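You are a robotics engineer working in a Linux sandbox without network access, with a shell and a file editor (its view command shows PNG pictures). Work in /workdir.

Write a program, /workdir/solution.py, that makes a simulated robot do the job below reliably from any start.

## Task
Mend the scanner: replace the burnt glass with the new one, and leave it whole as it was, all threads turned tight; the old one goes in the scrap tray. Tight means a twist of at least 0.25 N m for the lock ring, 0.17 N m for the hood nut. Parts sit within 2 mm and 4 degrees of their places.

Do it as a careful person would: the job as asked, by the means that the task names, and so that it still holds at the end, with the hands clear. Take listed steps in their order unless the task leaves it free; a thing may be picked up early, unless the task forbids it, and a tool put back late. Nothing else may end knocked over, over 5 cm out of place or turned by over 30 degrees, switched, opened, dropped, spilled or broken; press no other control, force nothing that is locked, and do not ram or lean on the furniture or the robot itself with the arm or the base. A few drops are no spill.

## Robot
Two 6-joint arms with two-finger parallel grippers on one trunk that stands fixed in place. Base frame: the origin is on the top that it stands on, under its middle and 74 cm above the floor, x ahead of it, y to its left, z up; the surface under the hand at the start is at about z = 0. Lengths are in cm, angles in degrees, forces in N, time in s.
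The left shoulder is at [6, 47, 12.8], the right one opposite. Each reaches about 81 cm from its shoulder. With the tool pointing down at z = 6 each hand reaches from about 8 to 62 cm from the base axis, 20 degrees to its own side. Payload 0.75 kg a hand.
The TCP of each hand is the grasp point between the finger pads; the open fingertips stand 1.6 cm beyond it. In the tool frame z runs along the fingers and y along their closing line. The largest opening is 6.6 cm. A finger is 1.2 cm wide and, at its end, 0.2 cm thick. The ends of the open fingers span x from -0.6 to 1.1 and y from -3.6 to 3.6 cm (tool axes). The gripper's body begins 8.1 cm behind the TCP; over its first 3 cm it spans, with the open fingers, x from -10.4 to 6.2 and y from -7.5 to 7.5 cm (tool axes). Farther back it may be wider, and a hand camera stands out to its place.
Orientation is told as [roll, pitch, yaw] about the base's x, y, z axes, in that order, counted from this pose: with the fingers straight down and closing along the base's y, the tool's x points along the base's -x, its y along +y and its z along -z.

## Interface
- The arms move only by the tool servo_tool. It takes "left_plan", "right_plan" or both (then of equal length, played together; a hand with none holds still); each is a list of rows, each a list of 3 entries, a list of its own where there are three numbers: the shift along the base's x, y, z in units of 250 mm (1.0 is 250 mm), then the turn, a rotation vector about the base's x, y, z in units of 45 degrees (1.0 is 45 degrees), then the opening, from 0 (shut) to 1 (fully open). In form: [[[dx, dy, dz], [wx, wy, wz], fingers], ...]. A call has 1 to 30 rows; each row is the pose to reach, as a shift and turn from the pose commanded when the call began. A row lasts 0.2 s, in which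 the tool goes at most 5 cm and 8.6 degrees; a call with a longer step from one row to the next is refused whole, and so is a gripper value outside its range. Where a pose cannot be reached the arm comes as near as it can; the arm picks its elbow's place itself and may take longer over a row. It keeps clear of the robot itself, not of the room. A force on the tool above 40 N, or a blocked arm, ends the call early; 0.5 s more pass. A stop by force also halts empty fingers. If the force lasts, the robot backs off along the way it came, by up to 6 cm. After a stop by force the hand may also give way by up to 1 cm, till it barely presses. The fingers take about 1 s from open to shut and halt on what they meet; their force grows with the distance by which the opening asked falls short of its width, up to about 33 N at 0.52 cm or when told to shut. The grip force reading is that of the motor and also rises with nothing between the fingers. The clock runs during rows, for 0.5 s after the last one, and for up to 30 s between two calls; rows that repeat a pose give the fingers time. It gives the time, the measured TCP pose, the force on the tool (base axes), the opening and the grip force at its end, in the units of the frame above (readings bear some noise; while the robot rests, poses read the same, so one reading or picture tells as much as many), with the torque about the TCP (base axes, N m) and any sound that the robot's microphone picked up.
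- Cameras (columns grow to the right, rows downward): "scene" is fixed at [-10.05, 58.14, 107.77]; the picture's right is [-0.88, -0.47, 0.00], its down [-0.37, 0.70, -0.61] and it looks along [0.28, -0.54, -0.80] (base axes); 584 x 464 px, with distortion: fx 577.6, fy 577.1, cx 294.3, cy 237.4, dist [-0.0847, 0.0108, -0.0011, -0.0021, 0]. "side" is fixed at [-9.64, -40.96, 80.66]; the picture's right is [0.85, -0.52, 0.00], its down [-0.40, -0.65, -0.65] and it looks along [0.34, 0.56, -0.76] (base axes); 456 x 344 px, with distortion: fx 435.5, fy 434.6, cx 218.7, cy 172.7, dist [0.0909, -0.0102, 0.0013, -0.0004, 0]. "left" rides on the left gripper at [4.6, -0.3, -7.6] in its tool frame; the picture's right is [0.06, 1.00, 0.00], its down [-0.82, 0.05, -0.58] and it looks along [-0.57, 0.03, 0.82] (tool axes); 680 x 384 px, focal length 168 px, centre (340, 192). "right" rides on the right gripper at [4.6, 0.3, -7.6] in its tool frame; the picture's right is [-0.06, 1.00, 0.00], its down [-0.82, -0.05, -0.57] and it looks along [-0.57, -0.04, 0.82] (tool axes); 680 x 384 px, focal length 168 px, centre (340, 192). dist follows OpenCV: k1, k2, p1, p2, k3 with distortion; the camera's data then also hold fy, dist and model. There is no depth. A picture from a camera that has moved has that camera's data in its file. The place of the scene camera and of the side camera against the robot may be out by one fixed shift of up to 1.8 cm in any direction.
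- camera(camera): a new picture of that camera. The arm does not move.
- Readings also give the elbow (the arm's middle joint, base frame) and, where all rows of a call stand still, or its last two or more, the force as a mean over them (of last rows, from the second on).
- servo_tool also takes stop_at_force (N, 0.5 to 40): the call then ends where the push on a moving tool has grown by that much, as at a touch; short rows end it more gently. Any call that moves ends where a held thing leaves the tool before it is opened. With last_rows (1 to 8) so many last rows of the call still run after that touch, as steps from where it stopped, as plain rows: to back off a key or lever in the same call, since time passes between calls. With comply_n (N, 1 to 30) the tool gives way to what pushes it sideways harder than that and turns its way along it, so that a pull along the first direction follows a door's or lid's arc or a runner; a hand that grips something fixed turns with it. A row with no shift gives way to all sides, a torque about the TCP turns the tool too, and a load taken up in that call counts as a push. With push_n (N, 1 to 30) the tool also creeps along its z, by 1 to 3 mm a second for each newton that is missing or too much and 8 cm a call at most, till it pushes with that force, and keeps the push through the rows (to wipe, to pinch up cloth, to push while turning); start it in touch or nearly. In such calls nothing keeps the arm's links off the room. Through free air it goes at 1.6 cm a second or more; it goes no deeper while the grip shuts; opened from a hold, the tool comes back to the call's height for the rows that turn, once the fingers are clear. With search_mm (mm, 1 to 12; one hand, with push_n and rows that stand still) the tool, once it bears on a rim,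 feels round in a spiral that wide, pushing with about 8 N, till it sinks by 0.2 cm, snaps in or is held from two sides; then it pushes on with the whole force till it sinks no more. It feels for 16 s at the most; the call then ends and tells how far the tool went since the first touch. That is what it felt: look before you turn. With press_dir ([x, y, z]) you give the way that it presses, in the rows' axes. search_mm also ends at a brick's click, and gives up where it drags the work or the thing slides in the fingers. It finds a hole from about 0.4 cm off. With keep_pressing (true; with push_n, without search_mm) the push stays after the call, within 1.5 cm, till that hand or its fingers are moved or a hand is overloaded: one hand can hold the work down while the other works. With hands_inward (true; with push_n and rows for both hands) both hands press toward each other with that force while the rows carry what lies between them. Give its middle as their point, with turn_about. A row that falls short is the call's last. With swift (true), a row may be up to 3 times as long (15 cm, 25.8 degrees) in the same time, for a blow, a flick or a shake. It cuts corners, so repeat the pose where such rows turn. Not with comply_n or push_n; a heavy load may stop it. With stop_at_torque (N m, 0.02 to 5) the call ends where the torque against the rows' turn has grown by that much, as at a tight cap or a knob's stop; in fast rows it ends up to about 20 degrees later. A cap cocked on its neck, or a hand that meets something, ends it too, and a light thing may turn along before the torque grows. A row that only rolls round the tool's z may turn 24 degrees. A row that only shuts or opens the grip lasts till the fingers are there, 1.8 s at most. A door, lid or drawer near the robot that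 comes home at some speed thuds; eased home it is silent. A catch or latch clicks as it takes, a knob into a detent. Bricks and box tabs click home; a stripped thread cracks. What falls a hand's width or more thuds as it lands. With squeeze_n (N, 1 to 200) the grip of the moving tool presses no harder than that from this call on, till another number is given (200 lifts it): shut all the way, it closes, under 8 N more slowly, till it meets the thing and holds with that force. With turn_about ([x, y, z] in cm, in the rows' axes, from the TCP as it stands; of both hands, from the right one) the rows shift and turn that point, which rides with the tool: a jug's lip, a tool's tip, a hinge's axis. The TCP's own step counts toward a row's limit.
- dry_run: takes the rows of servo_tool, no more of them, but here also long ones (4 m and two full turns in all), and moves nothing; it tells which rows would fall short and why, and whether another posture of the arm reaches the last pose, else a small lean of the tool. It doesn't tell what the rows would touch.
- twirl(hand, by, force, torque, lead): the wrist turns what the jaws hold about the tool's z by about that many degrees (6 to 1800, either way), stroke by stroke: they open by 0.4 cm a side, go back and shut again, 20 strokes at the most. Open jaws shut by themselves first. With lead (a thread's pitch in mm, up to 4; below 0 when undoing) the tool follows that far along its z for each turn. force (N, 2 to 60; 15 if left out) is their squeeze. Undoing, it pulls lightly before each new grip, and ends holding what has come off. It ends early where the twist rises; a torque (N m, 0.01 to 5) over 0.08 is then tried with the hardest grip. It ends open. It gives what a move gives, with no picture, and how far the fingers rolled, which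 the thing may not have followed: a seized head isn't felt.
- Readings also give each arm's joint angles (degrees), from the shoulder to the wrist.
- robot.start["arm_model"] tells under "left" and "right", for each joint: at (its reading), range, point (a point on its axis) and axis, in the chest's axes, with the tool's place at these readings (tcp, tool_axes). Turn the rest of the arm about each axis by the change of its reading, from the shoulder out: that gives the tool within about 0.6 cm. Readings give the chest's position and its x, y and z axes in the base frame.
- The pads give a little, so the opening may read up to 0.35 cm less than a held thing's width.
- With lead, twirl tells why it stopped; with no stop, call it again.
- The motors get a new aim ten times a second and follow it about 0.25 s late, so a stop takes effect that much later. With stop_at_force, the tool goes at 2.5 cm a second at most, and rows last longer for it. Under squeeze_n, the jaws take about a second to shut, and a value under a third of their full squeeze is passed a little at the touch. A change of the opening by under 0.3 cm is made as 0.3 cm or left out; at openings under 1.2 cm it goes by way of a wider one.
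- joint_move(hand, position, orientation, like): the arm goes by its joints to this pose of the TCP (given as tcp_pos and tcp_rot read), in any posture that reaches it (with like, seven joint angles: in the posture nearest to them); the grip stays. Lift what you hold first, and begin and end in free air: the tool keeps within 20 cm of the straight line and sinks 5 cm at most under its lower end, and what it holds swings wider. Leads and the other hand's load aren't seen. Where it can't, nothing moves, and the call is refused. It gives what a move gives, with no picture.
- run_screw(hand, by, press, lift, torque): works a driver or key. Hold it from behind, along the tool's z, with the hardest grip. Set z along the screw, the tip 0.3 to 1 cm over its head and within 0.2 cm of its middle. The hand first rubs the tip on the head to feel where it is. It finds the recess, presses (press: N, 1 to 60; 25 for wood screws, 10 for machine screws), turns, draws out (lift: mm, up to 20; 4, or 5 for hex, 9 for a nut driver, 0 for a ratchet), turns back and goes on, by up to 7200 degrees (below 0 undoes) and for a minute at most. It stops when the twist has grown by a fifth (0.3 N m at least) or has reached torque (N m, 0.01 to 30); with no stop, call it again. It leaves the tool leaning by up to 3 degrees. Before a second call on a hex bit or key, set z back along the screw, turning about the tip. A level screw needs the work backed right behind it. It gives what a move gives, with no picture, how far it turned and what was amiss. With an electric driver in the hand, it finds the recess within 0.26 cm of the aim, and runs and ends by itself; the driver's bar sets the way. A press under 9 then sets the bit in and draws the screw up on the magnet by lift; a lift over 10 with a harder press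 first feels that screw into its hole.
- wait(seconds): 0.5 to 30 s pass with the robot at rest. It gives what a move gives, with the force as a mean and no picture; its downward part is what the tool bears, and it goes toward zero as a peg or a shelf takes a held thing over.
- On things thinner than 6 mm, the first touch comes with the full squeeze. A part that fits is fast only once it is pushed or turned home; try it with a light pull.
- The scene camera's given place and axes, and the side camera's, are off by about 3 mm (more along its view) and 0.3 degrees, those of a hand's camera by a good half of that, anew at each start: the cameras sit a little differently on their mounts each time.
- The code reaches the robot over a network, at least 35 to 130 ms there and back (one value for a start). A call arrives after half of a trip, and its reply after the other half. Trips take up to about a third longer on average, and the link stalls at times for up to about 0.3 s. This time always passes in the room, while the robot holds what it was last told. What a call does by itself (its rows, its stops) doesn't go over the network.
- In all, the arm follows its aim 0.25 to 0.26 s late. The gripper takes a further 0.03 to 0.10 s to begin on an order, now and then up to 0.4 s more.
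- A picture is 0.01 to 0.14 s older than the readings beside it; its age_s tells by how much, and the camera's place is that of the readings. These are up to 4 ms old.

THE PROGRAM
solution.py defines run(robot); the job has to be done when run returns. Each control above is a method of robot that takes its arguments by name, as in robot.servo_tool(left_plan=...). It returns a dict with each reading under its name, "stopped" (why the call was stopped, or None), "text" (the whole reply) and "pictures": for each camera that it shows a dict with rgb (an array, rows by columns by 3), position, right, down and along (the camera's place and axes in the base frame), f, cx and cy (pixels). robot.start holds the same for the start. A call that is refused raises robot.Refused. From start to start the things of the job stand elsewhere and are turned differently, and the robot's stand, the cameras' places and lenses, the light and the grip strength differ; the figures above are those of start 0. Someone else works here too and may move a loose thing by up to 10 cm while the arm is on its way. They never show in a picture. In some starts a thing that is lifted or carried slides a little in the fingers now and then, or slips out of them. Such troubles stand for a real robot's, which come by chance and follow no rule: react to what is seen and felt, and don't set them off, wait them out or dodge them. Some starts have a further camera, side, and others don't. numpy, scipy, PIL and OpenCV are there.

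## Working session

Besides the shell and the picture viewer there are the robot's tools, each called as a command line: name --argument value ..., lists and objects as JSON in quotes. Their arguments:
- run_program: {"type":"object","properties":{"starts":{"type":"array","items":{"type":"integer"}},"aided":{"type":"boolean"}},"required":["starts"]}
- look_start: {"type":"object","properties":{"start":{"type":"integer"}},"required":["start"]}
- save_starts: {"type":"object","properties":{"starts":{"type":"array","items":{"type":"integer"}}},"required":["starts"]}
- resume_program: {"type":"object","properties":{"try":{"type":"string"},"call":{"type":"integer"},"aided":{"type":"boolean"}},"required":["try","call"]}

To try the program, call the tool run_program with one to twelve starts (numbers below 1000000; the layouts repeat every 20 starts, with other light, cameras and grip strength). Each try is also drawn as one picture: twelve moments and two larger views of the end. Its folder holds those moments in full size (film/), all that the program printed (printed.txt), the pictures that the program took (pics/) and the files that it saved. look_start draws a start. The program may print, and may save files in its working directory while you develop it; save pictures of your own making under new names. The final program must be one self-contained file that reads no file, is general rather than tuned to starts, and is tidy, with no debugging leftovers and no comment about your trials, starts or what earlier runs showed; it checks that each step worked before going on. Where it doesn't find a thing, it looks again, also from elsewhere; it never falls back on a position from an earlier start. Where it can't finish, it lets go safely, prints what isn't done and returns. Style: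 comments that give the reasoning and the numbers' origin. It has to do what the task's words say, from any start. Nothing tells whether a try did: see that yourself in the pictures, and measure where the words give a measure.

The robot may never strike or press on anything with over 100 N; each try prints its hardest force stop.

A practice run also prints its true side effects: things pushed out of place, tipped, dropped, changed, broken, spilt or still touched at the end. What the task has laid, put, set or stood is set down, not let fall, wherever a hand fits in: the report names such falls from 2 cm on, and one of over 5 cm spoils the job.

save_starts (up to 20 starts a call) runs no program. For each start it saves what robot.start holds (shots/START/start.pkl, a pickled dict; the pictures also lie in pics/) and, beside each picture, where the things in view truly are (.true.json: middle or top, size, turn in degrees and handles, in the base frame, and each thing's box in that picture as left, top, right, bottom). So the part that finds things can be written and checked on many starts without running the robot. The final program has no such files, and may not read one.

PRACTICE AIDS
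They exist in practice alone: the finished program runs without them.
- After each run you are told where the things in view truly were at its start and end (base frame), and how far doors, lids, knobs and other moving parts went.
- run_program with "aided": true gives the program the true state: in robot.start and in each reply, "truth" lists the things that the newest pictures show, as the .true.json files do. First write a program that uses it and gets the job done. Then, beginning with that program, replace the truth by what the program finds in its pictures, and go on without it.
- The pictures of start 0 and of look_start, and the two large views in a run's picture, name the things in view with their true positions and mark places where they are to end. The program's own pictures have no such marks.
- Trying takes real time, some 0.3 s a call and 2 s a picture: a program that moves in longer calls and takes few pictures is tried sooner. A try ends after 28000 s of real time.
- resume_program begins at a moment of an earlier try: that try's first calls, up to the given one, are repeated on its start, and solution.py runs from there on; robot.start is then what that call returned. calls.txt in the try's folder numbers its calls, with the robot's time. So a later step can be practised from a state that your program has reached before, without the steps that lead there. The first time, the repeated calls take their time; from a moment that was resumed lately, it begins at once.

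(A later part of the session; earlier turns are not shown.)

```bash
cd /workdir; R=$(ls -d runs/* | tail -1); cat $R/printed.txt; head -150 $R/log.txt | cut -c1-220
```

```text
the new glass does not go onto its seat; trying again
0  ===== 0 find the scanner, the tray and the new glass t=0.0 real=0
5  travel l [29.5  43.02 30.9 ] [  0.1  -0.4 -10.5] F [ 1.7 -0.8  1.6] T 0.01 w 6.59
6  travel r [ 29.67 -43.01  31.2 ] [-0.3 -0.6 10.4] F [1.6 0.3 1.7] T -0.04 w 6.59
7  spot scanner 0.92 [23.25  5.5   0.  ] 0 
7  spot leaflet 1.12 [43.75 -2.25  0.  ] -4 
7  spot scrap tray 1.0 [ 22.5 -15.5   0. ] 48 TRUE [ 23.7 -16.5   1.3] tilt 0 yaw -131.0
7  spot new glass 0.99 [36.25  1.75  0.  ] 0 TRUE [37.8  1.2  0.8] tilt 0 yaw -105.0
9  ===== 1 take off the hood nut t=12.8 real=13
9  take_bearings l t=12.8 real=13
10   travel l [22.88 10.6  17.45] [  0.1   0.9 -44.4] F [-1.1  2.4 -1.9] T 0.01 w 6.59
12   travel l [23.19 10.37 17.15] [  -0.1   -0.  -135.8] F [ 1.3 -1.1 -0.8] T 0.04 w 6.59
13   see 4 l [23.76  9.98 16.9 ] [   2.1    1.5 -136.5] F [ 1.3 -1.1 -0.8] T 0.04 w 6.59 [24.74  4.91 -1.43] [ 0.61  0.02  0.27 -0.26 -2.17  0.59]
13  pick l hood nut t=23.5 real=21
14   travel l [24.87 12.05 12.44] [  0.1   0.  -46.4] F [-1.9  2.7 -0.9] T -0.06 w 3.81
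15   see 2 l [24.87 12.01 12.43] [ -0.2   0.3 -45.7] F [-1.9  2.7 -0.9] T -0.06 w 3.81 [24.68  4.85 -0.75] [ 0.44  0.18  0.06  0.13 -1.95  1.03]
21   grip 0.0 l [24.77 11.87  9.96] [ -0.3   0.1 139.5] F [ 1.2 -2.3 -0.7] T 0.0 w 2.26
22   turn 320 False roll 159.89 tw -0.06 l [24.79 11.91 10.  ] [-0.4 -0.2 98.7] F [ 2.2 -1.6  0.1] T -0.06 w 2.24
23   pull False l [24.8  11.91 10.  ] [-0.4 -0.1 98.9] F [  3.   -6.8 -14.8] T 0.09 w 2.24
24   grip 3.8 l [24.79 11.9  10.01] [-0.4 -0.1 98.9] F [ 1.   0.4 -0.5] T -0.02 w 3.84
26   grip 0.0 l [24.83 11.83 10.02] [ -0.2   0.4 139.2] F [0.  0.1 0.4] T -0.08 w 2.26
27   turn 320 False roll 160.72 tw -0.03 l [24.83 11.83 10.07] [-0.5  0.2 99.5] F [ 1.  -0.6  0.6] T -0.03 w 2.26
28   pull False l [24.83 11.83 10.06] [-0.4  0.2 99.5] F [  4.3  -5.1 -11.2] T -0.08 w 2.26
29   grip 3.8 l [24.8  11.87 10.08] [-0.5 -0.  99.5] F [ 0.6 -1.5 -1.3] T -0.08 w 3.76
32   grip 0.0 l [24.75 11.88 10.11] [ -0.3   0.2 139.4] F [ 1.1 -2.1  0.1] T -0.01 w 2.26
33   turn 320 False roll 159.72 tw -0.05 l [24.79 11.92 10.15] [-0.4 -0.  98.6] F [ 1.8 -1.1  0.5] T -0.05 w 2.24
34   pull False l [24.79 11.92 10.14] [-0.3 -0.  98.7] F [  0.9  -3.2 -12.3] T 0.02 w 2.24
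35   grip 3.8 l [24.79 11.92 10.15] [-0.4  0.1 98.7] F [-0.5  0.1  0.3] T -0.02 w 3.84
37   grip 0.0 l [24.8  11.86 10.18] [ -0.1   0.4 139.4] F [0.  0.9 0. ] T -0.04 w 2.24
38   turn 320 False roll 160.01 tw -0.08 l [24.82 11.88 10.23] [-0.4  0.3 99. ] F [ 0.6  0.1 -1.2] T -0.08 w 2.24
39   pull False l [24.84 11.85 10.24] [-0.3  0.3 99. ] F [  2.   -1.8 -15.6] T 0.05 w 2.24
40   grip 3.8 l [24.82 11.86 10.25] [-0.3  0.3 99. ] F [-1.1  0.9 -1.5] T -0.01 w 3.84
45   grip 0.0 l [24.82 11.82 10.3 ] [  0.1   0.5 140. ] F [-1.1  0.3  0.4] T 0.0 w 2.24
46   turn 320 False roll 160.4 tw -0.09 l [24.82 11.83 10.35] [-0.3  0.5 99.5] F [-0.1 -0.3  0.8] T -0.09 w 2.24
47   pull False l [24.82 11.83 10.35] [-0.2  0.5 99.6] F [ -0.8  -1.9 -13.9] T 0.07 w 2.24
48   grip 3.8 l [24.83 11.86 10.37] [-0.2  0.4 99.6] F [-0.7  2.  -0.5] T -0.02 w 3.84
52   grip 0.0 l [24.7  11.91 10.38] [  0.2   0.1 140.1] F [0.7 0.  1.1] T -0.01 w 2.26
53   turn 320 False roll 159.81 tw -0.07 l [24.79 11.99 10.46] [ 0.   0.  99.1] F [0.8 0.7 0.1] T -0.07 w 2.22
54   pull False l [24.79 11.98 10.46] [ 0.   0.1 99.3] F [  2.2  -6.6 -12.5] T 0.08 w 2.22
55   grip 3.8 l [24.79 11.99 10.46] [ 0.   0.  99.3] F [ 0.2 -0.8  0.4] T 0.03 w 3.82
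58   grip 0.0 l [24.77 11.88 10.43] [  0.4   0.2 139.9] F [-0.9  1.4  0.7] T 0.06 w 2.26
59   turn 320 False roll 159.62 tw -0.01 l [24.82 11.92 10.49] [-0.1  0.3 98.9] F [-0.1  1.2  1.4] T -0.01 w 2.26
60   pull True l [24.88 11.96 10.7 ] [-0.4  0.3 98.7] F [ 0.7  0.6 -2.4] T 0.08 w 2.26
62   see 1 tip [0.13 0.01 3.39] hold [-0.48 -0.35] mid [24.98 11.72 10.16] rel [ 0.21  6.88 10.16] TRUE [24.6 11.9 10.3] tilt 1 yaw -15.0
62  park l t=113.0 real=95
63   travel l [25.52 21.57  6.56] [-0.7  0.  90. ] F [-0.7 -1.   0.2] T 0.0 w 2.26
64   see 0 tip [0.15 0.02 3.38] hold [-0.55 -0.36] mid [25.54 21.43  4.58] rel [ 0.64 16.59  4.58] TRUE [25.2 21.7  4.7] tilt 1 yaw -23.0
64   set_down l [25.5 21.5  0. ] [[ 0.   -1.    0.01]
 [-1.    0.    0.01]
 [-0.01 -0.01 -1.  ]] t=116.4 real=99
70    lower True [25.51 21.29 -0.15] rel [ 0.61 16.45 -0.15] [-4.5  2.7 15.1]
71    grip 3.8 l [25.45 21.47  3.26] [-0.2 -0.5 89.6] F [-0.5  1.2 -1. ] T 0.03 w 3.76
73    see 0 l [25.54 21.44  5.63] [-0.2 -0.7 89.6] F [-0.3 -0.5 -1.6] T 0.06 w 3.76 [24.68  4.85 -0.75] [ 0.44  0.18  0.06  0.13 -1.95  1.03]
73    behold [25.49 21.31 -0.14] 0.0 -10.0 rel [ 0.59 16.47 -0.14] TRUE [25.1 21.6  1.4] tilt 0 yaw -23.0
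73  ===== 2 take off the hood nut t=125.4 real=106
74  travel l [30.14 42.67 31.04] [ -0.1   0.2 -10.3] F [-2.2 -0.6 -3.3] T 0.04 w 3.76
74  take_bearings r t=131.1 real=109
75   travel r [24.3  -0.2  17.28] [  1.2   0.1 133.7] F [-2.8 -4.8 -1.9] T -0.06 w 6.59
77   travel r [24.63 -0.07 16.86] [-0.2 -0.2 44.5] F [ 0.7  2.8 -0.3] T 0.08 w 6.59
78   see 4 r [24.51 -0.02 16.89] [-0.2 -0.1 44.2] F [ 0.7  2.8 -0.3] T 0.08 w 6.59 [24.72  5.04 -0.76] [-0.22 -0.17 -0.03  0.44  0.    0.08]
78  pick r hood nut t=142.8 real=117
79   travel r [24.62 -2.15 12.22] [-0.  -0.1 44.5] F [0.  0.9 1.3] T 0.0 w 3.81
80   see 3 r [24.58 -2.17 12.25] [-0.1  0.  44.4] F [0.  0.9 1.3] T 0.0 w 3.81 [24.67  4.98 -0.84] [-0.2  -0.16 -0.12  0.46  0.21  0.25]
86   grip 0.0 r [24.55 -1.95  9.74] [  0.   -0.2 -92.1] F [-0.6 -1.  -0.2] T 0.04 w 2.26
87   turn 320 False roll 159.71 tw -0.04 r [24.58 -1.96  9.79] [  -0.     0.3 -133. ] F [-0.2  1.7  0.4] T -0.04 w 2.26
88   pull False r [24.58 -1.96  9.79] [  -0.     0.3 -132.9] F [ 2.7  7.4 -8.2] T 0.08 w 2.26
89   grip 3.8 r [24.58 -1.97  9.79] [  -0.     0.2 -132.9] F [1.  2.2 0.4] T -0.06 w 3.74
93   grip 0.0 r [24.54 -2.14 10.12] [  0.1  -0.5 -91.9] F [-0.8 -1.6  0.3] T 0.02 w 2.22
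94   turn 320 False roll 159.99 tw -0.05 r [24.44 -2.1  10.21] [   0.1   -0.2 -132.6] F [-1.3 -1.5  2.1] T -0.05 w 2.22
95   pull False r [24.43 -2.1  10.22] [   0.1   -0.3 -132.3] F [  0.6   1.3 -17.3] T 0.06 w 2.22
96   grip 3.8 r [24.42 -2.21 10.25] [   0.2   -0.6 -132.3] F [-0.3 -2.1 -1.6] T 0.0 w 3.82
99   grip 0.0 r [24.54 -2.04 10.04] [  0.3   0.  -92.3] F [1.6 2.5 0.1] T 0.03 w 2.24
100   turn 320 False roll 159.61 tw -0.04 r [24.51 -2.04 10.13] [  -0.     0.2 -133.1] F [-0.1  0.1 -0.8] T -0.04 w 2.24
101   pull False r [24.51 -2.04 10.14] [  -0.     0.2 -132.7] F [  0.8   0.8 -11.1] T 0.08 w 2.24
102   grip 3.8 r [24.51 -2.03 10.14] [  -0.1    0.2 -132.8] F [ 0.2 -1.2 -0.8] T 0.01 w 3.84
105   grip 0.0 r [24.52 -2.   10.3 ] [  0.1   0.2 -92.1] F [0.5 1.7 1.6] T -0.03 w 2.26
106   turn 320 False roll 159.66 tw -0.08 r [24.55 -2.02 10.4 ] [  -0.2    0.2 -133.1] F [-0.6 -1.5 -0.7] T -0.08 w 2.24
107   pull False r [24.55 -2.02 10.4 ] [  -0.2    0.1 -132.9] F [  0.8   0.3 -10.5] T 0.07 w 2.24
108   grip 3.8 r [24.52 -1.99 10.4 ] [  -0.3    0.1 -132.9] F [-0.1  2.2  0. ] T 0.0 w 3.84
110   grip 0.0 r [24.52 -2.01 10.41] [  0.2   0.1 -92.2] F [-0.6 -1.1  0.5] T -0.03 w 2.26
111   turn 320 False roll 160.54 tw -0.06 r [24.55 -2.01 10.53] [  -0.3    0.1 -132.3] F [-0.7 -0.5 -0.6] T -0.06 w 2.26
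112   pull False r [24.54 -2.01 10.53] [  -0.3    0.1 -132.3] F [  0.2   1.2 -10.1] T -0.01 w 2.26
113   grip 3.8 r [24.49 -2.09 10.52] [  -0.2   -0.2 -132.3] F [-1.  -2.5 -0.8] T 0.0 w 3.86
116   grip 0.0 r [24.56 -1.99 10.51] [ -0.1   0.2 -92.2] F [-0.6 -0.6 -0.6] T 0.03 w 2.26
117   turn 320 False roll 159.7 tw -0.02 r [24.53 -2.01 10.58] [  -0.2   -0.1 -133.1] F [-0.5 -1.5  0.6] T -0.02 w 2.26
118   pull False r [24.53 -2.   10.58] [  -0.1   -0.4 -133. ] F [  0.5  -0.7 -14.1] T 0.06 w 2.26
119   grip 3.8 r [24.56 -1.88 10.78] [  -0.1   -0.5 -133.1] F [-1.  -2.9 -1.4] T 0.0 w 3.76
121   grip 0.0 r [24.54 -2.   10.49] [ -0.5  -0.4 -91.9] F [-1.  -2.9  0.1] T -0.07 w 2.26
122   turn 320 False roll 160.39 tw 0.0 r [24.54 -2.03 10.6 ] [  -0.1   -0.7 -132.5] F [-0.9 -2.3 -0.2] T 0.0 w 2.26
123   pull True r [24.54 -1.98 11.06] [  -0.1   -0.8 -132.5] F [-0.3 -1.  -2.6] T 0.06 w 2.26
125   see 2 tip [ 0.05 -0.    3.33] hold [-0.9  -0.13] mid [24.46 -2.02 10.24] rel [-0.08 -7.01 10.24] TRUE [24.5 -2.  10.3] tilt 1 yaw -15.0
125  park r t=226.7 real=194
126   !! dry_run right hand would fall short: row 1, 2 (row 1: joint 6 at its end (1 is at the shoulder); short by 11.3 cm and 72.0 degrees; another posture of the arm reaches the last pose)
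127   !! dry_run right hand would fall short: row 1, 2 (row 1: joint 6 at its end (1 is at the shoulder); short by 12.2 cm and 71.0 degrees; another posture of the arm reaches the last pose)
128   !! dry_run right hand would fall short: row 1, 2 (row 1: joint 6 at its end (1 is at the shoulder); short by 13.0 cm and 72.0 degrees; another posture of the arm reaches the last pose)
129   travel r [ 37.68 -11.65   6.28] [ -0.2  -1.2 164.8] F [-0.3  1.4  1.1] T -0.07 w 2.26
130   see 0 tip [ 0.09 -0.    3.26] hold [-0.84 -0.05] mid [ 37.71 -11.65   4.42] rel [ 13.33 -16.42   4.42] TRUE [ 37.7 -11.6   4.3] tilt 1 yaw -77.0
130   set_down r [ 37.5 -11.5   0. ] [[ 0.97 -0.26 -0.01]
 [-0.26 -0.97  0.  ]
 [-0.01 -0.   -1.  ]] t=232.5 real=201
136    lower True [ 37.45 -11.47   0.1 ] rel [ 13.07 -16.25   0.1 ] [-2.8 -2.  10.6]
137    grip 3.8 r [ 37.4  -11.47   3.38] [ -0.1  -0.8 165.2] F [ 1.9  2.5 -0.2] T 0.01 w 3.86
139    see 0 r [ 37.21 -11.69   5.66] [ -0.1  -0.8 165.3] F [-0.4  0.2 -2.5] T 0.05 w 3.86 [24.65  4.99 -0.95] [-0.03 -0.08 -0.17  0.29  0.37  0.59]
139    behold [ 37.37 -11.43  -0.01] 0.0 -63.1 rel [ 12.98 -16.21  -0.01] TRUE [ 37.4 -11.4   1.4] tilt 0 yaw -77.0
139  ===== 3 take off the hood t=241.5 real=208
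141  travel r [ 29.94 -42.88  31.7 ] [-0.1 -1.3 10.2] F [ 0.3 -0.8 -1.9] T 0.04 w 3.86
141  pick l hood t=250.4 real=213
142   travel l [24.64  5.21 15.5 ] [ -0.    0.4 -45.8] F [-1.5  4.1 -1.6] T 0.06 w 5.95
143   see 4 l [24.39  5.2  15.54] [  0.3   0.2 -45.2] F [-1.5  4.1 -1.6] T 0.06 w 5.95 [24.58  5.02 -0.4 ] [ 0.71 -0.17  0.47 -0.08 -1.91  1.72]
145   grip 0.0 l [24.55  5.08 13.15] [ -0.2  -0.3 -46. ] F [ 0.7 -0.8 -0.3] T 0.02 w 4.0
147   see 3 tip [-0.04 -0.01  6.89] hold [-0.26  0.1 ] mid [24.49  5.01 13.52] rel [-0.03 -0.06 13.52] TRUE [24.5  5.  13.4] tilt 0 yaw -90.0
147  park l t=261.4 real=221
149   travel l [11.83 11.02 10.05] [  0.2  -0.4 -45.3] F [ 0.2 -0.3  0.1] T -0.03 w 4.0
150   see 0 tip [-0.05 -0.01  6.9 ] hold [-0.11  0.06] mid [11.9  10.96  6.35] rel [-12.67   5.8    6.35] TRUE [11.8 10.7  6.3] tilt 1 yaw -89.0
150   set_down l [12. 11.  0.] [[-0.71  0.71  0.  ]
 [ 0.71  0.71 -0.  ]
 [-0.    0.   -1.  ]] t=265.6 real=226
155    lower True [12.05 10.87  0.12] rel [-12.52   5.71   0.12] [-0.1  1.6 12.8]
156    grip 6.0 l [11.99 10.93  7.01] [ -0.2  -0.6 -45. ] F [ 0.2 -2.1 -0.8] T 0.03 w 6.0
158    see 0 l [12.11 10.9   9.42] [ -0.1  -0.9 -45.1] F [ 0.1  0.3 -2.1] T 0.02 w 6.0 [24.52  5.07 -0.41] [ 0.75 -0.23  0.53 -0.07 -1.85  1.82]
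158    behold [12.04 10.91  0.06] 0.4 0.6 rel [-12.53   5.75   0.06] TRUE [11.9 10.7  3.2] tilt 0 yaw -89.0
158  ===== 4 take off the lock ring t=273.9 real=234
158  pick l lock ring t=273.9 real=234
159   travel l [24.66  5.04 12.44] [ -0.1   0.2 -45.2] F [-0.6 -0.4  1.6] T 0.07 w 6.59
160   see 4 l [24.69  5.01 12.42] [ -0.    0.1 -45.3] F [-0.6 -0.4  1.6] T 0.07 w 6.59 [24.58  5.04 -0.4 ] [ 0.78 -0.17  0.46 -0.22 -1.88  1.83]
167   grip 0.0 l [24.47  5.02  9.79] [ -0.4  -0.1 136.2] F [-1.1  0.4  1.9] T 0.03 w 5.31
168   turn 320 False roll 159.89 tw -0.07 l [24.55  5.04  9.83] [-0.4 -0.4 95.3] F [-1.2  2.3  1.9] T -0.07 w 5.31
169   pull False l [24.55  5.04  9.83] [-0.3 -0.4 95.5] F [ -1.2  -1.2 -12.7] T 0.11 w 5.31
170   grip 6.6 l [24.6   4.94  9.84] [-0.4 -0.1 95.5] F [ 0.4 -0.1 -0.5] T 0.0 w 6.59
172   grip 0.0 l [24.58  4.92  9.87] [ -0.5   0.4 136. ] F [-0.4  1.4  0.2] T 0.04 w 5.31
173   turn 320 False roll 159.9 tw -0.07 l [24.54  4.93  9.93] [-0.6 -0.2 95.1] F [-1.4  1.5 -0.3] T -0.07 w 5.31
174   pull False l [24.54  4.94  9.93] [-0.6 -0.2 95.1] F [  0.4  -0.8 -12.5] T 0.07 w 5.31
175   grip 6.6 l [24.61  4.81  9.89] [-0.7  0.1 95.1] F [ 1.8 -3.8 -0.3] T -0.03 w 6.59
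177   grip 0.0 l [24.52  4.92 10.  ] [ -0.8   0.3 135.9] F [-1.4  3.3 -0.2] T -0.05 w 5.26
178   turn 320 False roll 160.28 tw -0.07 l [24.53  4.95 10.04] [-0.9 -0.5 95.2] F [-0.4  2.  -0.1] T -0.07 w 5.26
179   pull False l [24.54  4.96 10.04] [-0.8 -0.6 95.3] F [ -0.2  -1.4 -15.2] T 0.1 w 5.26
180   grip 6.6 l [24.57  4.87 10.35] [-0.9 -0.4 95.3] F [-0.8  3.3 -1.1] T -0.02 w 6.56
186   grip 0.0 l [24.46  5.06  9.89] [ -0.1  -0.3 135.5] F [ 1.2 -2.2  0.1] T -0.04 w 5.25
187   turn 320 False roll 159.06 tw -0.04 l [24.55  5.11  9.96] [ 0.1 -0.4 94.8] F [ 0.5  0.7 -0.1] T -0.04 w 5.25
188   pull True l [24.51  5.15 10.39] [ 0.1 -0.6 95. ] F [ 1.3 -2.  -1.7] T 0.02 w 5.25
190   see 2 tip [ 0.21 -0.01  2.53] hold [-0.08  0.28] mid [24.41  5.11 11.59] rel [-0.17  0.07 11.59] TRUE [24.3  5.2 11.6] tilt 1 yaw 108.0
190  park l t=329.3 real=283
191   travel l [35.94 18.8   5.74] [ 0.1  0.2 45.1] F [ 0.2 -0.3  0.2] T 0.06 w 5.25
192   see 0 tip [ 0.19 -0.01  2.55] hold [0.83 0.45] mid [35.79 18.65  4.44] rel [11.12 13.69  4.44] TRUE [35.7 18.9  4.5] tilt 1 yaw 58.0
192   set_down l [36.  18.5  0. ] [[-0.71 -0.71 -0.02]
 [-0.71  0.71 -0.  ]
 [ 0.01  0.01 -1.  ]] t=334.3 real=289
198    lower True [36.05 18.47 -0.05] rel [11.38 13.5  -0.05] [-1.2  1.7 12.3]
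199    grip 6.6 l [36.2  18.65  2.49] [ 0.7  0.7 45. ] F [-1.1  0.6  0.7] T 0.03 w 6.59
201    see 0 l [36.24 18.73  4.79] [ 1.   0.6 44.9] F [ 0.5  1.  -1. ] T 0.01 w 6.59 [24.58  5.04 -0.37] [ 0.81 -0.21  0.48 -0.25 -1.84  1.85]
201    behold [36.09 18.49 -0.07] 0.1 -50.3 rel [11.42 13.53 -0.07] TRUE [36.  18.8  1.3] tilt 0 yaw 58.0
```

```bash
cd /workdir; ls; ls src runs | head -80; wc -l src/*.py; cat build.sh lg.sh; wc -l runs/016_start0/log.txt
```

```text
ba0.py
build.sh
e1.py
exp_base.py
fing.py
kin.py
lg.sh
mont.py
pics
runs
shots
solution.py
src
start0
t1.py
t2.py
t3.py
t4.py
t5.py
tmp
v0.py
runs:
002_start0
003_start0
003_start4
004_start0
005_start0
006_start0
007_start15
007_start4
007_start8
008_start0
009_start0
010_start0
011_start0
012_start0
013_start0
014_start2
015_start2
016_start0

src:
a_geom.py
b_view.py
c_arm.py
d_survey.py
dev.py
e0.py
e1.py
e2.py
e3.py
e4.py
e5.py
e6.py
e_parts.py
f_room.py
g_hand.py
h_job.py
xx.txt
  111 src/a_geom.py
  146 src/b_view.py
  178 src/c_arm.py
  109 src/d_survey.py
  109 src/dev.py
    1 src/e0.py
    1 src/e1.py
   59 src/e2.py
   35 src/e3.py
   66 src/e4.py
   86 src/e5.py
   14 src/e6.py
  160 src/e_parts.py
  175 src/f_room.py
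  418 src/g_hand.py
  174 src/h_job.py
 1842 total
cd /workdir; cat src/[a-z]_*.py src/dev.py src/$1 > solution.py; python3 -c "import solution"
R=${1:-$(ls -d runs/* | tail -1)}; cat $R/log.txt | cut -c1-260; tail -5 $R/printed.txt
417 runs/016_start0/log.txt
```

```bash
cd /workdir; cat src/a_geom.py src/b_view.py src/c_arm.py
```

```text
from itertools import product

import cv2
import numpy as np
from scipy.spatial import ConvexHull
from scipy.spatial.transform import Rotation

# Lengths are in cm and angles in degrees throughout.

# The scanner, in its own frame: origin on the table under the lens, y along the
# line of the two studs.  Sizes were measured in hand-camera pictures.
PLATE_X, PLATE_Y, PLATE_Z = 4.53, 8.77, 6.2  # half sizes and height of the black top
PLATE_THICK = 1.0
STUD_Y = 7.0

# The gripper, in the tool frame (from the robot's data sheet).
FULL_OPEN = 6.6
TIP = 1.6                                    # the fingertips stand this far beyond the TCP
DOWN = np.diag([-1.0, 1.0, -1.0])            # tool axes at roll = pitch = yaw = 0
UP = np.array([0.0, 0.0, 1.0])


class Trouble(Exception):
    """A step did not work out."""


def rot(vector):
    return cv2.Rodrigues(np.radians(np.asarray(vector, float)))[0]


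def rotvec(matrix):
    return Rotation.from_matrix(matrix).as_rotvec(degrees=True)


def spin(yaw):
    return rot([0.0, 0.0, yaw])


def facing(yaw):
    """Axes of a tool that points straight down."""
    return spin(yaw) @ DOWN


def wrap(angle, period=360.0):
    return (angle + period / 2) % period - period / 2


def tilt_of(axes):
    """The angle between a part's axis and the vertical."""
    return np.degrees(np.arccos(np.clip(axes[2, 2], -1, 1)))


def yaw_of(axes):
    """Heading of an upright part, or of a tool that points about straight down."""
    return np.degrees(np.arctan2(-axes[0, 1], axes[1, 1]))


def length(vector):
    return float(np.linalg.norm(vector))


def circle(centre, radius, count=24):
    angle = np.arange(count) * 2 * np.pi / count
    return np.asarray(centre, float) + radius * np.c_[np.cos(angle), np.sin(angle), 0 * angle]


def box(x, y, z):
    return np.array([[-x, -y, z], [x, -y, z], [x, y, z], [-x, y, z]], float)


class Chain:
    """Kinematics of one arm, from the model that the robot gives."""

    REAL = [0, 1, 3, 4, 5, 6]                # the third of the seven readings is no joint

    def __init__(self, model, chest, chest_axes):
        to_base = np.array(chest_axes).T
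        self.at = np.array(model["at"])[self.REAL]
        self.limits = np.array(model["range"])[self.REAL]
        self.points = np.array(model["point"])[self.REAL] @ to_base.T + chest
        axes = np.array(model["axis"])[self.REAL] @ to_base.T
        self.axes = axes / np.linalg.norm(axes, axis=1)[:, None]
        self.tcp = to_base @ model["tcp"] + chest
        self.tool = Rotation.from_matrix(to_base @ np.array(model["tool_axes"]).T).as_matrix()
        self.shoulder = self.points[1]

    def forward(self, q):
        """TCP, tool axes and the Jacobian (cm and degrees per degree) at joint angles q."""
        turn, shift, axes, points = np.eye(3), np.zeros(3), [], []
        for axis, point, angle in zip(self.axes, self.points, q - self.at):
            axes.append(turn @ axis)
            points.append(turn @ point + shift)
            step = rot(axis * angle)
            shift = shift + turn @ (point - step @ point)
            turn = turn @ step
        tcp, axes = turn @ self.tcp + shift, np.array(axes)
        jacobian = np.vstack([np.radians(np.cross(axes, tcp - np.array(points))).T, axes.T])
        return tcp, turn @ self.tool, jacobian

    def inverse(self, tcp, axes, q):
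        """Joint angles near q for a pose, or None where the arm is too short."""
        q = np.array(q, float)
        for _ in range(40):
            now, now_axes, jacobian = self.forward(q)
            error = np.r_[tcp - now, rotvec(axes @ now_axes.T)]
            if np.abs(error).max() < 1e-3:
                return q
            step = np.linalg.lstsq(jacobian, error, rcond=None)[0]
            q += step * min(1.0, 25.0 / np.abs(step).max())
            q[2] = max(q[2], 3.0)            # never through the stretched elbow
        return None


class View:
    """A picture and the pose of its camera (columns of `axes`: right, down, along)."""

    def __init__(self, picture, position=None, axes=None):
        self.rgb = picture["rgb"].astype(np.float32)
        self.position = np.array(picture["position"]) if position is None else position
        self.axes = np.array([picture[k] for k in ("right", "down", "along")]).T if axes is None else axes
        self.focal = np.array([picture["f"], picture.get("fy", picture["f"])])
        self.centre = np.array([picture["cx"], picture["cy"]]) - 0.5   # pixel middles are whole numbers
        self.dist = picture.get("dist")
        self.hidden = np.zeros(self.rgb.shape[:2], np.uint8)           # what the fingers and their load cover

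    def project(self, points):
        local = (points - self.position) @ self.axes
        xy = local[..., :2] / np.maximum(local[..., 2:], 1e-3)
        if self.dist is not None:
            k1, k2, p1, p2, k3 = self.dist
            x, y = np.moveaxis(np.clip(xy, -1.2, 1.2), -1, 0)         # the lens model holds in the picture only
            r2 = x * x + y * y
            gain = 1 + r2 * (k1 + r2 * (k2 + r2 * k3))
            xy = np.stack([x * gain + 2 * p1 * x * y + p2 * (r2 + 2 * x * x),
                           y * gain + p1 * (r2 + 2 * y * y) + 2 * p2 * x * y], -1)
        return xy * self.focal + self.centre

    def outward(self, points, tangents):
        """Pixels of points on an outline, and the unit normals to the left of their tangents."""
        pixels = self.project(points)
        along = self.project(points + 0.01 * tangents) - pixels
        along /= np.linalg.norm(along, axis=-1, keepdims=True)
        return pixels, np.stack([along[..., 1], -along[..., 0]], -1)

    def cover(self, mask, points):
        """Mark the convex outline of some points in a mask."""
        pixels = np.clip(self.project(points), -4000, 4000)
        cv2.fillConvexPoly(mask, cv2.convexHull(np.round(pixels).astype(np.int32)), 1)


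def sample(image, pixels, outside=None):
    """Image values at fractional pixels; the last axis of the result is the channel."""
    flat = pixels.reshape(-1, pixels.shape[-2], 2).astype(np.float32)
    border = cv2.BORDER_REPLICATE if outside is None else cv2.BORDER_CONSTANT
    values = cv2.remap(image, flat, None, cv2.INTER_LINEAR, borderMode=border, borderValue=(outside or 0,) * 4)
    return values.reshape(*pixels.shape[:-1], -1)


STEP = 0.25                                   # profiles across an edge are read every quarter pixel


def profiles(image, pixels, normals, reach):
    """Offsets within reach, and the image one pixel inside and outside of each."""
    offsets = np.arange(-reach - 1, reach + 1 + STEP / 2, STEP)
    values = sample(image, pixels[:, None] + normals[:, None] * offsets[:, None])
    span = int(1 / STEP)
    return offsets[span:-span], values[:, :-2 * span], values[:, 2 * span:]


def dark_edge(view, pixels, normals, reach):
    """Offsets, the colour step at each, and how well it fits the border of something black."""
    offsets, inner, outer = profiles(view.rgb, pixels, normals, reach)
    step = np.linalg.norm(outer - inner, axis=2) * (outer.max(2) > inner.max(2))
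    return offsets, step, np.minimum(step / (inner.max(2) + 25), 0.8)


def peaks(offsets, step, guess):
    """Middle and height of the step that lies within a pixel of each guess."""
    near = np.abs(offsets - guess[:, None]) <= 1.0
    top = (step * near).argmax(1)
    height = step[np.arange(len(step)), top]
    weight = np.clip(step - 0.6 * height[:, None], 0, None) * (np.abs(offsets - offsets[top][:, None]) <= 1.5)
    return (weight * offsets).sum(1) / (weight.sum(1) + 1e-9), height


def straight_edge(view, pixels, normals, reach):
    """How far the two ends of a straight dark edge lie from the predicted pixels, or None."""
    offsets, step, fit = dark_edge(view, pixels, normals, reach + 2)
    place = np.linalg.norm(pixels - pixels[0], axis=1)
    mix = np.c_[1 - place / place[-1], place / place[-1]]
    # Try all lines in reach, so that glints and clutter at single points count for little.
    ends = np.arange(-reach, reach + 0.01, 0.5)
    lines = np.stack(np.meshgrid(ends, ends), -1).reshape(-1, 2)
    lines = lines[np.abs(lines[:, 0] - lines[:, 1]) <= 1 + 0.15 * place[-1]]
    index = np.round((lines @ mix.T - offsets[0]) / STEP).astype(int)
    score = fit[np.arange(len(fit)), index].mean(1) * (1 - 0.15 * (lines ** 2).mean(1) / reach ** 2)
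    line = lines[score.argmax()]
    found, height = peaks(offsets, step, mix @ line)
    for _ in range(4):
        weight = np.minimum(height / 20, 1) ** 2 / (1 + ((found - mix @ line) / 0.35) ** 2)
        line = np.linalg.solve(mix.T @ (mix * weight[:, None]) + 1e-3 * np.eye(2), mix.T @ (found * weight) + 1e-3 * line)
    if weight.mean() < 0.35 or score.max() < 0.12:
        return None
    return line, weight.sum()


# Outline of a finger in the tool frame, with y counted from its pad: the two corners
# of the tip, then a point farther back on the camera's side and on the far side.
FINGER = np.array([[0.883, 0.026, 1.642], [-0.119, 0.006, 1.590], [1.569, 1.871, -2.0], [-2.125, 0.560, -4.0]])


def finger_outline(side, width):
    return (FINGER + [0, width / 2, 0]) * [1, side, 1]


def camera_mount(picture, hand, width):
    """Place and axes of a hand camera in the tool frame.

    The camera sits up to 3 mm off its drawing, so its place is fitted to the outline
    of the fingers.  Its turn is off by 0.2 degrees only, and is left as drawn."""
    s = 1 if hand == "left" else -1
    axes = Rotation.from_matrix(np.array([[s * 0.0597, 0.9982, 0.0002], [-0.8166, s * 0.0488, -0.5751],
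                                          [-0.5741, s * 0.0343, 0.8181]]).T).as_matrix()
    drawn = np.array([4.647, -s * 0.283, -7.594])
    view = View(picture, drawn.copy(), axes)
    edges = []
    for side in (-1, 1):
        near, far, back, far_back = finger_outline(side, width)
        for a, b, first, last in ((near, far, 0.2, 0.8), (back, near, 0.4, 0.93), (far, far_back, 0.05, 0.8)):
            edges.append((a + np.linspace(first, last, 14)[:, None] * (b - a), side * (a - b)))
    for reach in (8, 4, 2):
        rows, wanted = list(np.eye(3) / 0.15), list((drawn - view.position) / 0.15)
        for points, tangent in edges:
            pixels, normals = view.outward(points, tangent)
            edge = straight_edge(view, pixels, normals, reach)
            for end, offset in zip((0, -1), edge[0] if edge else ()):
                moved = view.project(points[end] - 1e-3 * np.eye(3)) - pixels[end]
                rows.append(moved @ normals[end] / 1e-3 / 0.3)
                wanted.append(offset / 0.3)
        rows, wanted, weight = np.array(rows), np.array(wanted), np.ones(len(rows))
        for _ in range(5):
            shift = np.linalg.lstsq(rows * weight[:, None], wanted * weight, rcond=None)[0]
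            weight[3:] = 1 / np.sqrt(1 + (rows @ shift - wanted)[3:] ** 2)
        view.position = view.position + shift
    return (view.position, axes) if weight[3:].sum() > 6 else None


def finger_mask(picture, mount, width):
    """The part of a hand's picture that its fingers cover: all below their upper outlines."""
    view = View(picture, *mount)
    for side in (-1, 1):
        near, far, back, far_back = view.project(finger_outline(side, width))
        knuckle = near + 2.2 * (back - near)
        outline = [far + 4 * (far_back - far), far, near, knuckle, knuckle + [side * 60, -8],
                   knuckle + [side * 600, 20], knuckle + [side * 600, 900]]
        cv2.fillPoly(view.hidden, [np.round(outline).astype(np.int32)], 1)
    return view.hidden


class Arm:
    """One arm.  It keeps its command in joint angles and makes up for the joints' friction."""

    # A moving joint trails its command by about this much (low ends of measured values,
    # since too much would overshoot).
    FRICTION = np.array([0.22, 0.6, 0.33, 0.1, 0.08, 0.3])
    ROLL = 160.0                              # the wrist rolls 175 degrees each way

    def __init__(self, robot, side, survey):
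        self.robot, self.side, self.survey = robot, side, survey
        start = robot.start
        self.chain = Chain(start["arm_model"][side], np.array(start["chest position"]), start["chest axes"])
        self.roll_sense = np.sign(self.chain.axes[5, 2])
        self.mount = None
        self.opening = start[side + "_gripper_width"]
        self.load = np.zeros(6)               # the share of the command that friction is holding back
        self.note(start)
        self.command = self.chain.inverse(self.read_tcp, facing(round(yaw_of(self.read_axes) / 5) * 5), self.q)
        self.sag = self.command - self.q

    def note(self, reply):
        def get(name):
            return np.array(reply[f"{self.side}_{name}"])

        self.read_tcp = get("tcp_pos")
        self.read_axes = Rotation.from_euler("xyz", get("tcp_rot"), degrees=True).as_matrix() @ DOWN
        self.force, self.torque = get("wrist_force"), get("wrist_torque")
        self.width = float(get("gripper_width"))
        q = get("joint angles")[Chain.REAL]
        # The pose is read more finely than the joint angles.
        fine = self.chain.inverse(self.read_tcp, self.read_axes, q)
        self.q = q if fine is None else fine

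    def pose(self):
        """True TCP and tool axes, as far as the pictures have told."""
        return self.chain.forward(self.q + self.survey.offsets(self.side))[:2]

    def camera(self, errors):
        """The hand camera's place and axes, given the errors of the joints and of its own turn."""
        tcp, axes, _ = self.chain.forward(self.q + errors[:6])
        tips, turned = tcp + TIP * axes[:, 2], axes @ rot(errors[6:])   # the fingertips fix its place
        return tips + turned @ (self.mount[0] - TIP * UP), turned @ self.mount[1]

    def look(self):
        picture = self.robot.camera(camera=self.side)["pictures"][self.side]
        if self.mount is None:
            self.mount = camera_mount(picture, self.side, self.width)
        if self.mount is None:
            raise Trouble(f"the {self.side} camera does not show its fingers")
        view = View(picture, *self.camera(self.survey.errors(self.side)))
        view.hidden = finger_mask(picture, self.mount, self.width)
        return view

    def rows(self, commands, openings):
        tcp, axes, _ = self.chain.forward(self.command)
        rows = []
        for command, opening in zip(commands, openings):
            to, to_axes, _ = self.chain.forward(command)
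            rows.append([list((to - tcp) / 25), list(rotvec(to_axes @ axes.T) / 45), min(opening / FULL_OPEN, 1.0)])
        return {self.side + "_plan": rows}

    def send(self, commands, openings=None, **options):
        """Play joint commands, one a row.  Tells whether a stop that was asked for ended them."""
        openings = openings or [self.opening] * len(commands)
        for first in range(0, len(commands), 30):
            batch = slice(first, first + 30)
            reply = self.robot.servo_tool(**self.rows(commands[batch], openings[batch]), **options)
            self.note(reply)
            self.opening = openings[batch][-1]
            if reply["stopped"]:
                # The robot does not tell where its command stands now: near the arm is the best guess.
                self.command, self.load = self.q + self.sag, np.zeros(6)
                if "stop_at_torque" in options and "torque" in reply["stopped"]:
                    return True
                raise Trouble(reply["stopped"])
            for command in commands[batch]:
                self.load = np.clip(self.load + command - self.command, -self.FRICTION, self.FRICTION)
                self.command = np.array(command)
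        return False

    def follow(self, path, opening=None, free=True):
        """Go through joint angles (as read), leading each joint by its friction.

        In free air, what is left of the gap to the command is the arm's sag."""
        commands, load = [], self.load
        before = self.q if free else self.command - self.sag - load
        travel = np.abs(path[-1] - before)[:5].max()
        for q in path:
            moving = np.abs(q - before) > 0.02
            load = np.where(moving, np.sign(q - before) * self.FRICTION, load)
            before = np.where(moving, q, before)
            commands.append(q + self.sag + load)
        self.send(commands + commands[-1:], opening and [opening] * (len(commands) + 1))
        if free:
            self.sag += min(0.6 + 0.02 * travel, 1.0) * (self.command - self.q - self.load - self.sag)

    def bearing(self, point):
        away = point[:2] - self.chain.shoulder[:2]
        return np.degrees(np.arctan2(away[1], away[0]))

    def roll_for(self, tcp, axes):
        """How far the tool is turned against the arm's own heading, counter-clockwise from above."""
        return wrap(yaw_of(axes) - self.bearing(tcp))

    def joints_for(self, tcp, axes):
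        """Joint angles (as read) that truly give a pose, or None."""
        near = self.chain.at.copy()
        near[0] += (self.bearing(tcp) - self.bearing(self.chain.tcp)) * np.sign(self.chain.axes[0, 2])
        near[5] += (self.roll_for(tcp, axes) - self.roll_for(self.chain.tcp, self.chain.tool)) * self.roll_sense
        q = self.chain.inverse(tcp, axes, near)
        return None if q is None else q - self.survey.offsets(self.side)

    def reaches(self, tcp, axes):
        """Whether a pose leaves all joints some room.  The elbow is straight at a reading of 11 degrees."""
        q = self.joints_for(tcp, axes)
        return q is not None and q[2] > 30 and bool((np.abs(q - self.chain.limits.mean(1)) < np.ptp(self.chain.limits, axis=1) / 2 - 5).all())

    def line(self, start, end, speed):
        """Poses along a straight line, starting and ending gently, turning the way that the wrist allows."""
        (now, now_axes), (tcp, axes) = start, end
        turn = self.roll_for(tcp, axes) - self.roll_for(now, now_axes)
        turn += wrap(yaw_of(axes) - yaw_of(now_axes) - turn)
        lean = rotvec(axes @ (spin(turn) @ now_axes).T)
        count = int(np.ceil(1.5 * max(length(tcp - now) / speed, (abs(turn) + length(lean)) / 6.5, 0.6)))
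        times = np.arange(1, count + 1) / count
        return [(now + t * (tcp - now), rot(t * lean) @ spin(t * turn) @ now_axes) for t in times ** 2 * (3 - 2 * times)]

    def trace(self, poses, opening=None, free=True):
        path = [self.joints_for(*pose) for pose in poses]
        if any(q is None for q in path):
            raise Trouble(f"the {self.side} arm is too short")
        self.follow(path, opening, free)

    def move(self, tcp, axes, opening=None, speed=3.5, free=True):
        self.trace(self.line(self.pose(), (tcp, axes), speed), opening, free)

    def settle(self, point, axes, tip=np.zeros(3), within=0.06, height=0.25, lean=1.0):
        """Bring a point of the tool (`tip`) to a place, with the tool's axes about as given.

        The big joints stick and then jump by a millimetre, so the last correction is left
        to the wrist, at the price of a slight lean."""
        scale, stress = 1 / np.array([within, within, height, lean, lean, 0.8]), np.array([5, 5, 1, 1, 1, 1])
        for _ in range(5):
            tcp, now_axes, jacobian = self.chain.forward(self.q + self.survey.offsets(self.side))
            lever = now_axes @ tip
            jacobian[:3] += np.radians(np.cross(jacobian[3:].T, lever)).T
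            error = np.r_[point - tcp - lever, rotvec(axes @ now_axes.T)] * scale
            if np.abs(error).max() < 1:
                return
            for joints in ([3, 4, 5], [0, 3, 4, 5], [1, 2, 3, 4, 5], [0, 1, 2, 3, 4, 5]):
                effect = jacobian[:, joints] * scale[:, None]
                step = np.zeros(6)
                step[joints] = np.linalg.lstsq(effect * stress[:, None], error * stress, rcond=None)[0]
                if np.abs(error - effect @ step[joints]).max() < 0.8:
                    break
            self.follow([self.q + step * k for k in np.linspace(0, 1, 2 + int(np.abs(step).max() / 2))[1:]])

    def grip(self, opening, **options):
        """Take all push out of the command (friction keeps the arm where it is), then work the fingers."""
        self.send([self.q + self.sag] * 3, [self.opening, self.opening, opening], **options)
        self.load = np.zeros(6)

    def rise(self, height):
        """The change of the joints that lifts the tool by a little."""
        return np.linalg.solve(self.chain.forward(self.q + self.survey.offsets(self.side))[2], [0, 0, height, 0, 0, 0])

    @property
    def roll(self):
        return self.q[5] * self.roll_sense

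    def stroke(self, angle, rise=0.0, pace=23.0, **options):
        """Roll the wrist, counter-clockwise from above for a positive angle, while rising."""
        change = self.rise(rise)
        change[5] += angle * self.roll_sense
        count = max(int(np.ceil(abs(angle) / pace)), 1)
        return self.send([self.command + change * k / count for k in range(1, count + 1)], **options)
```

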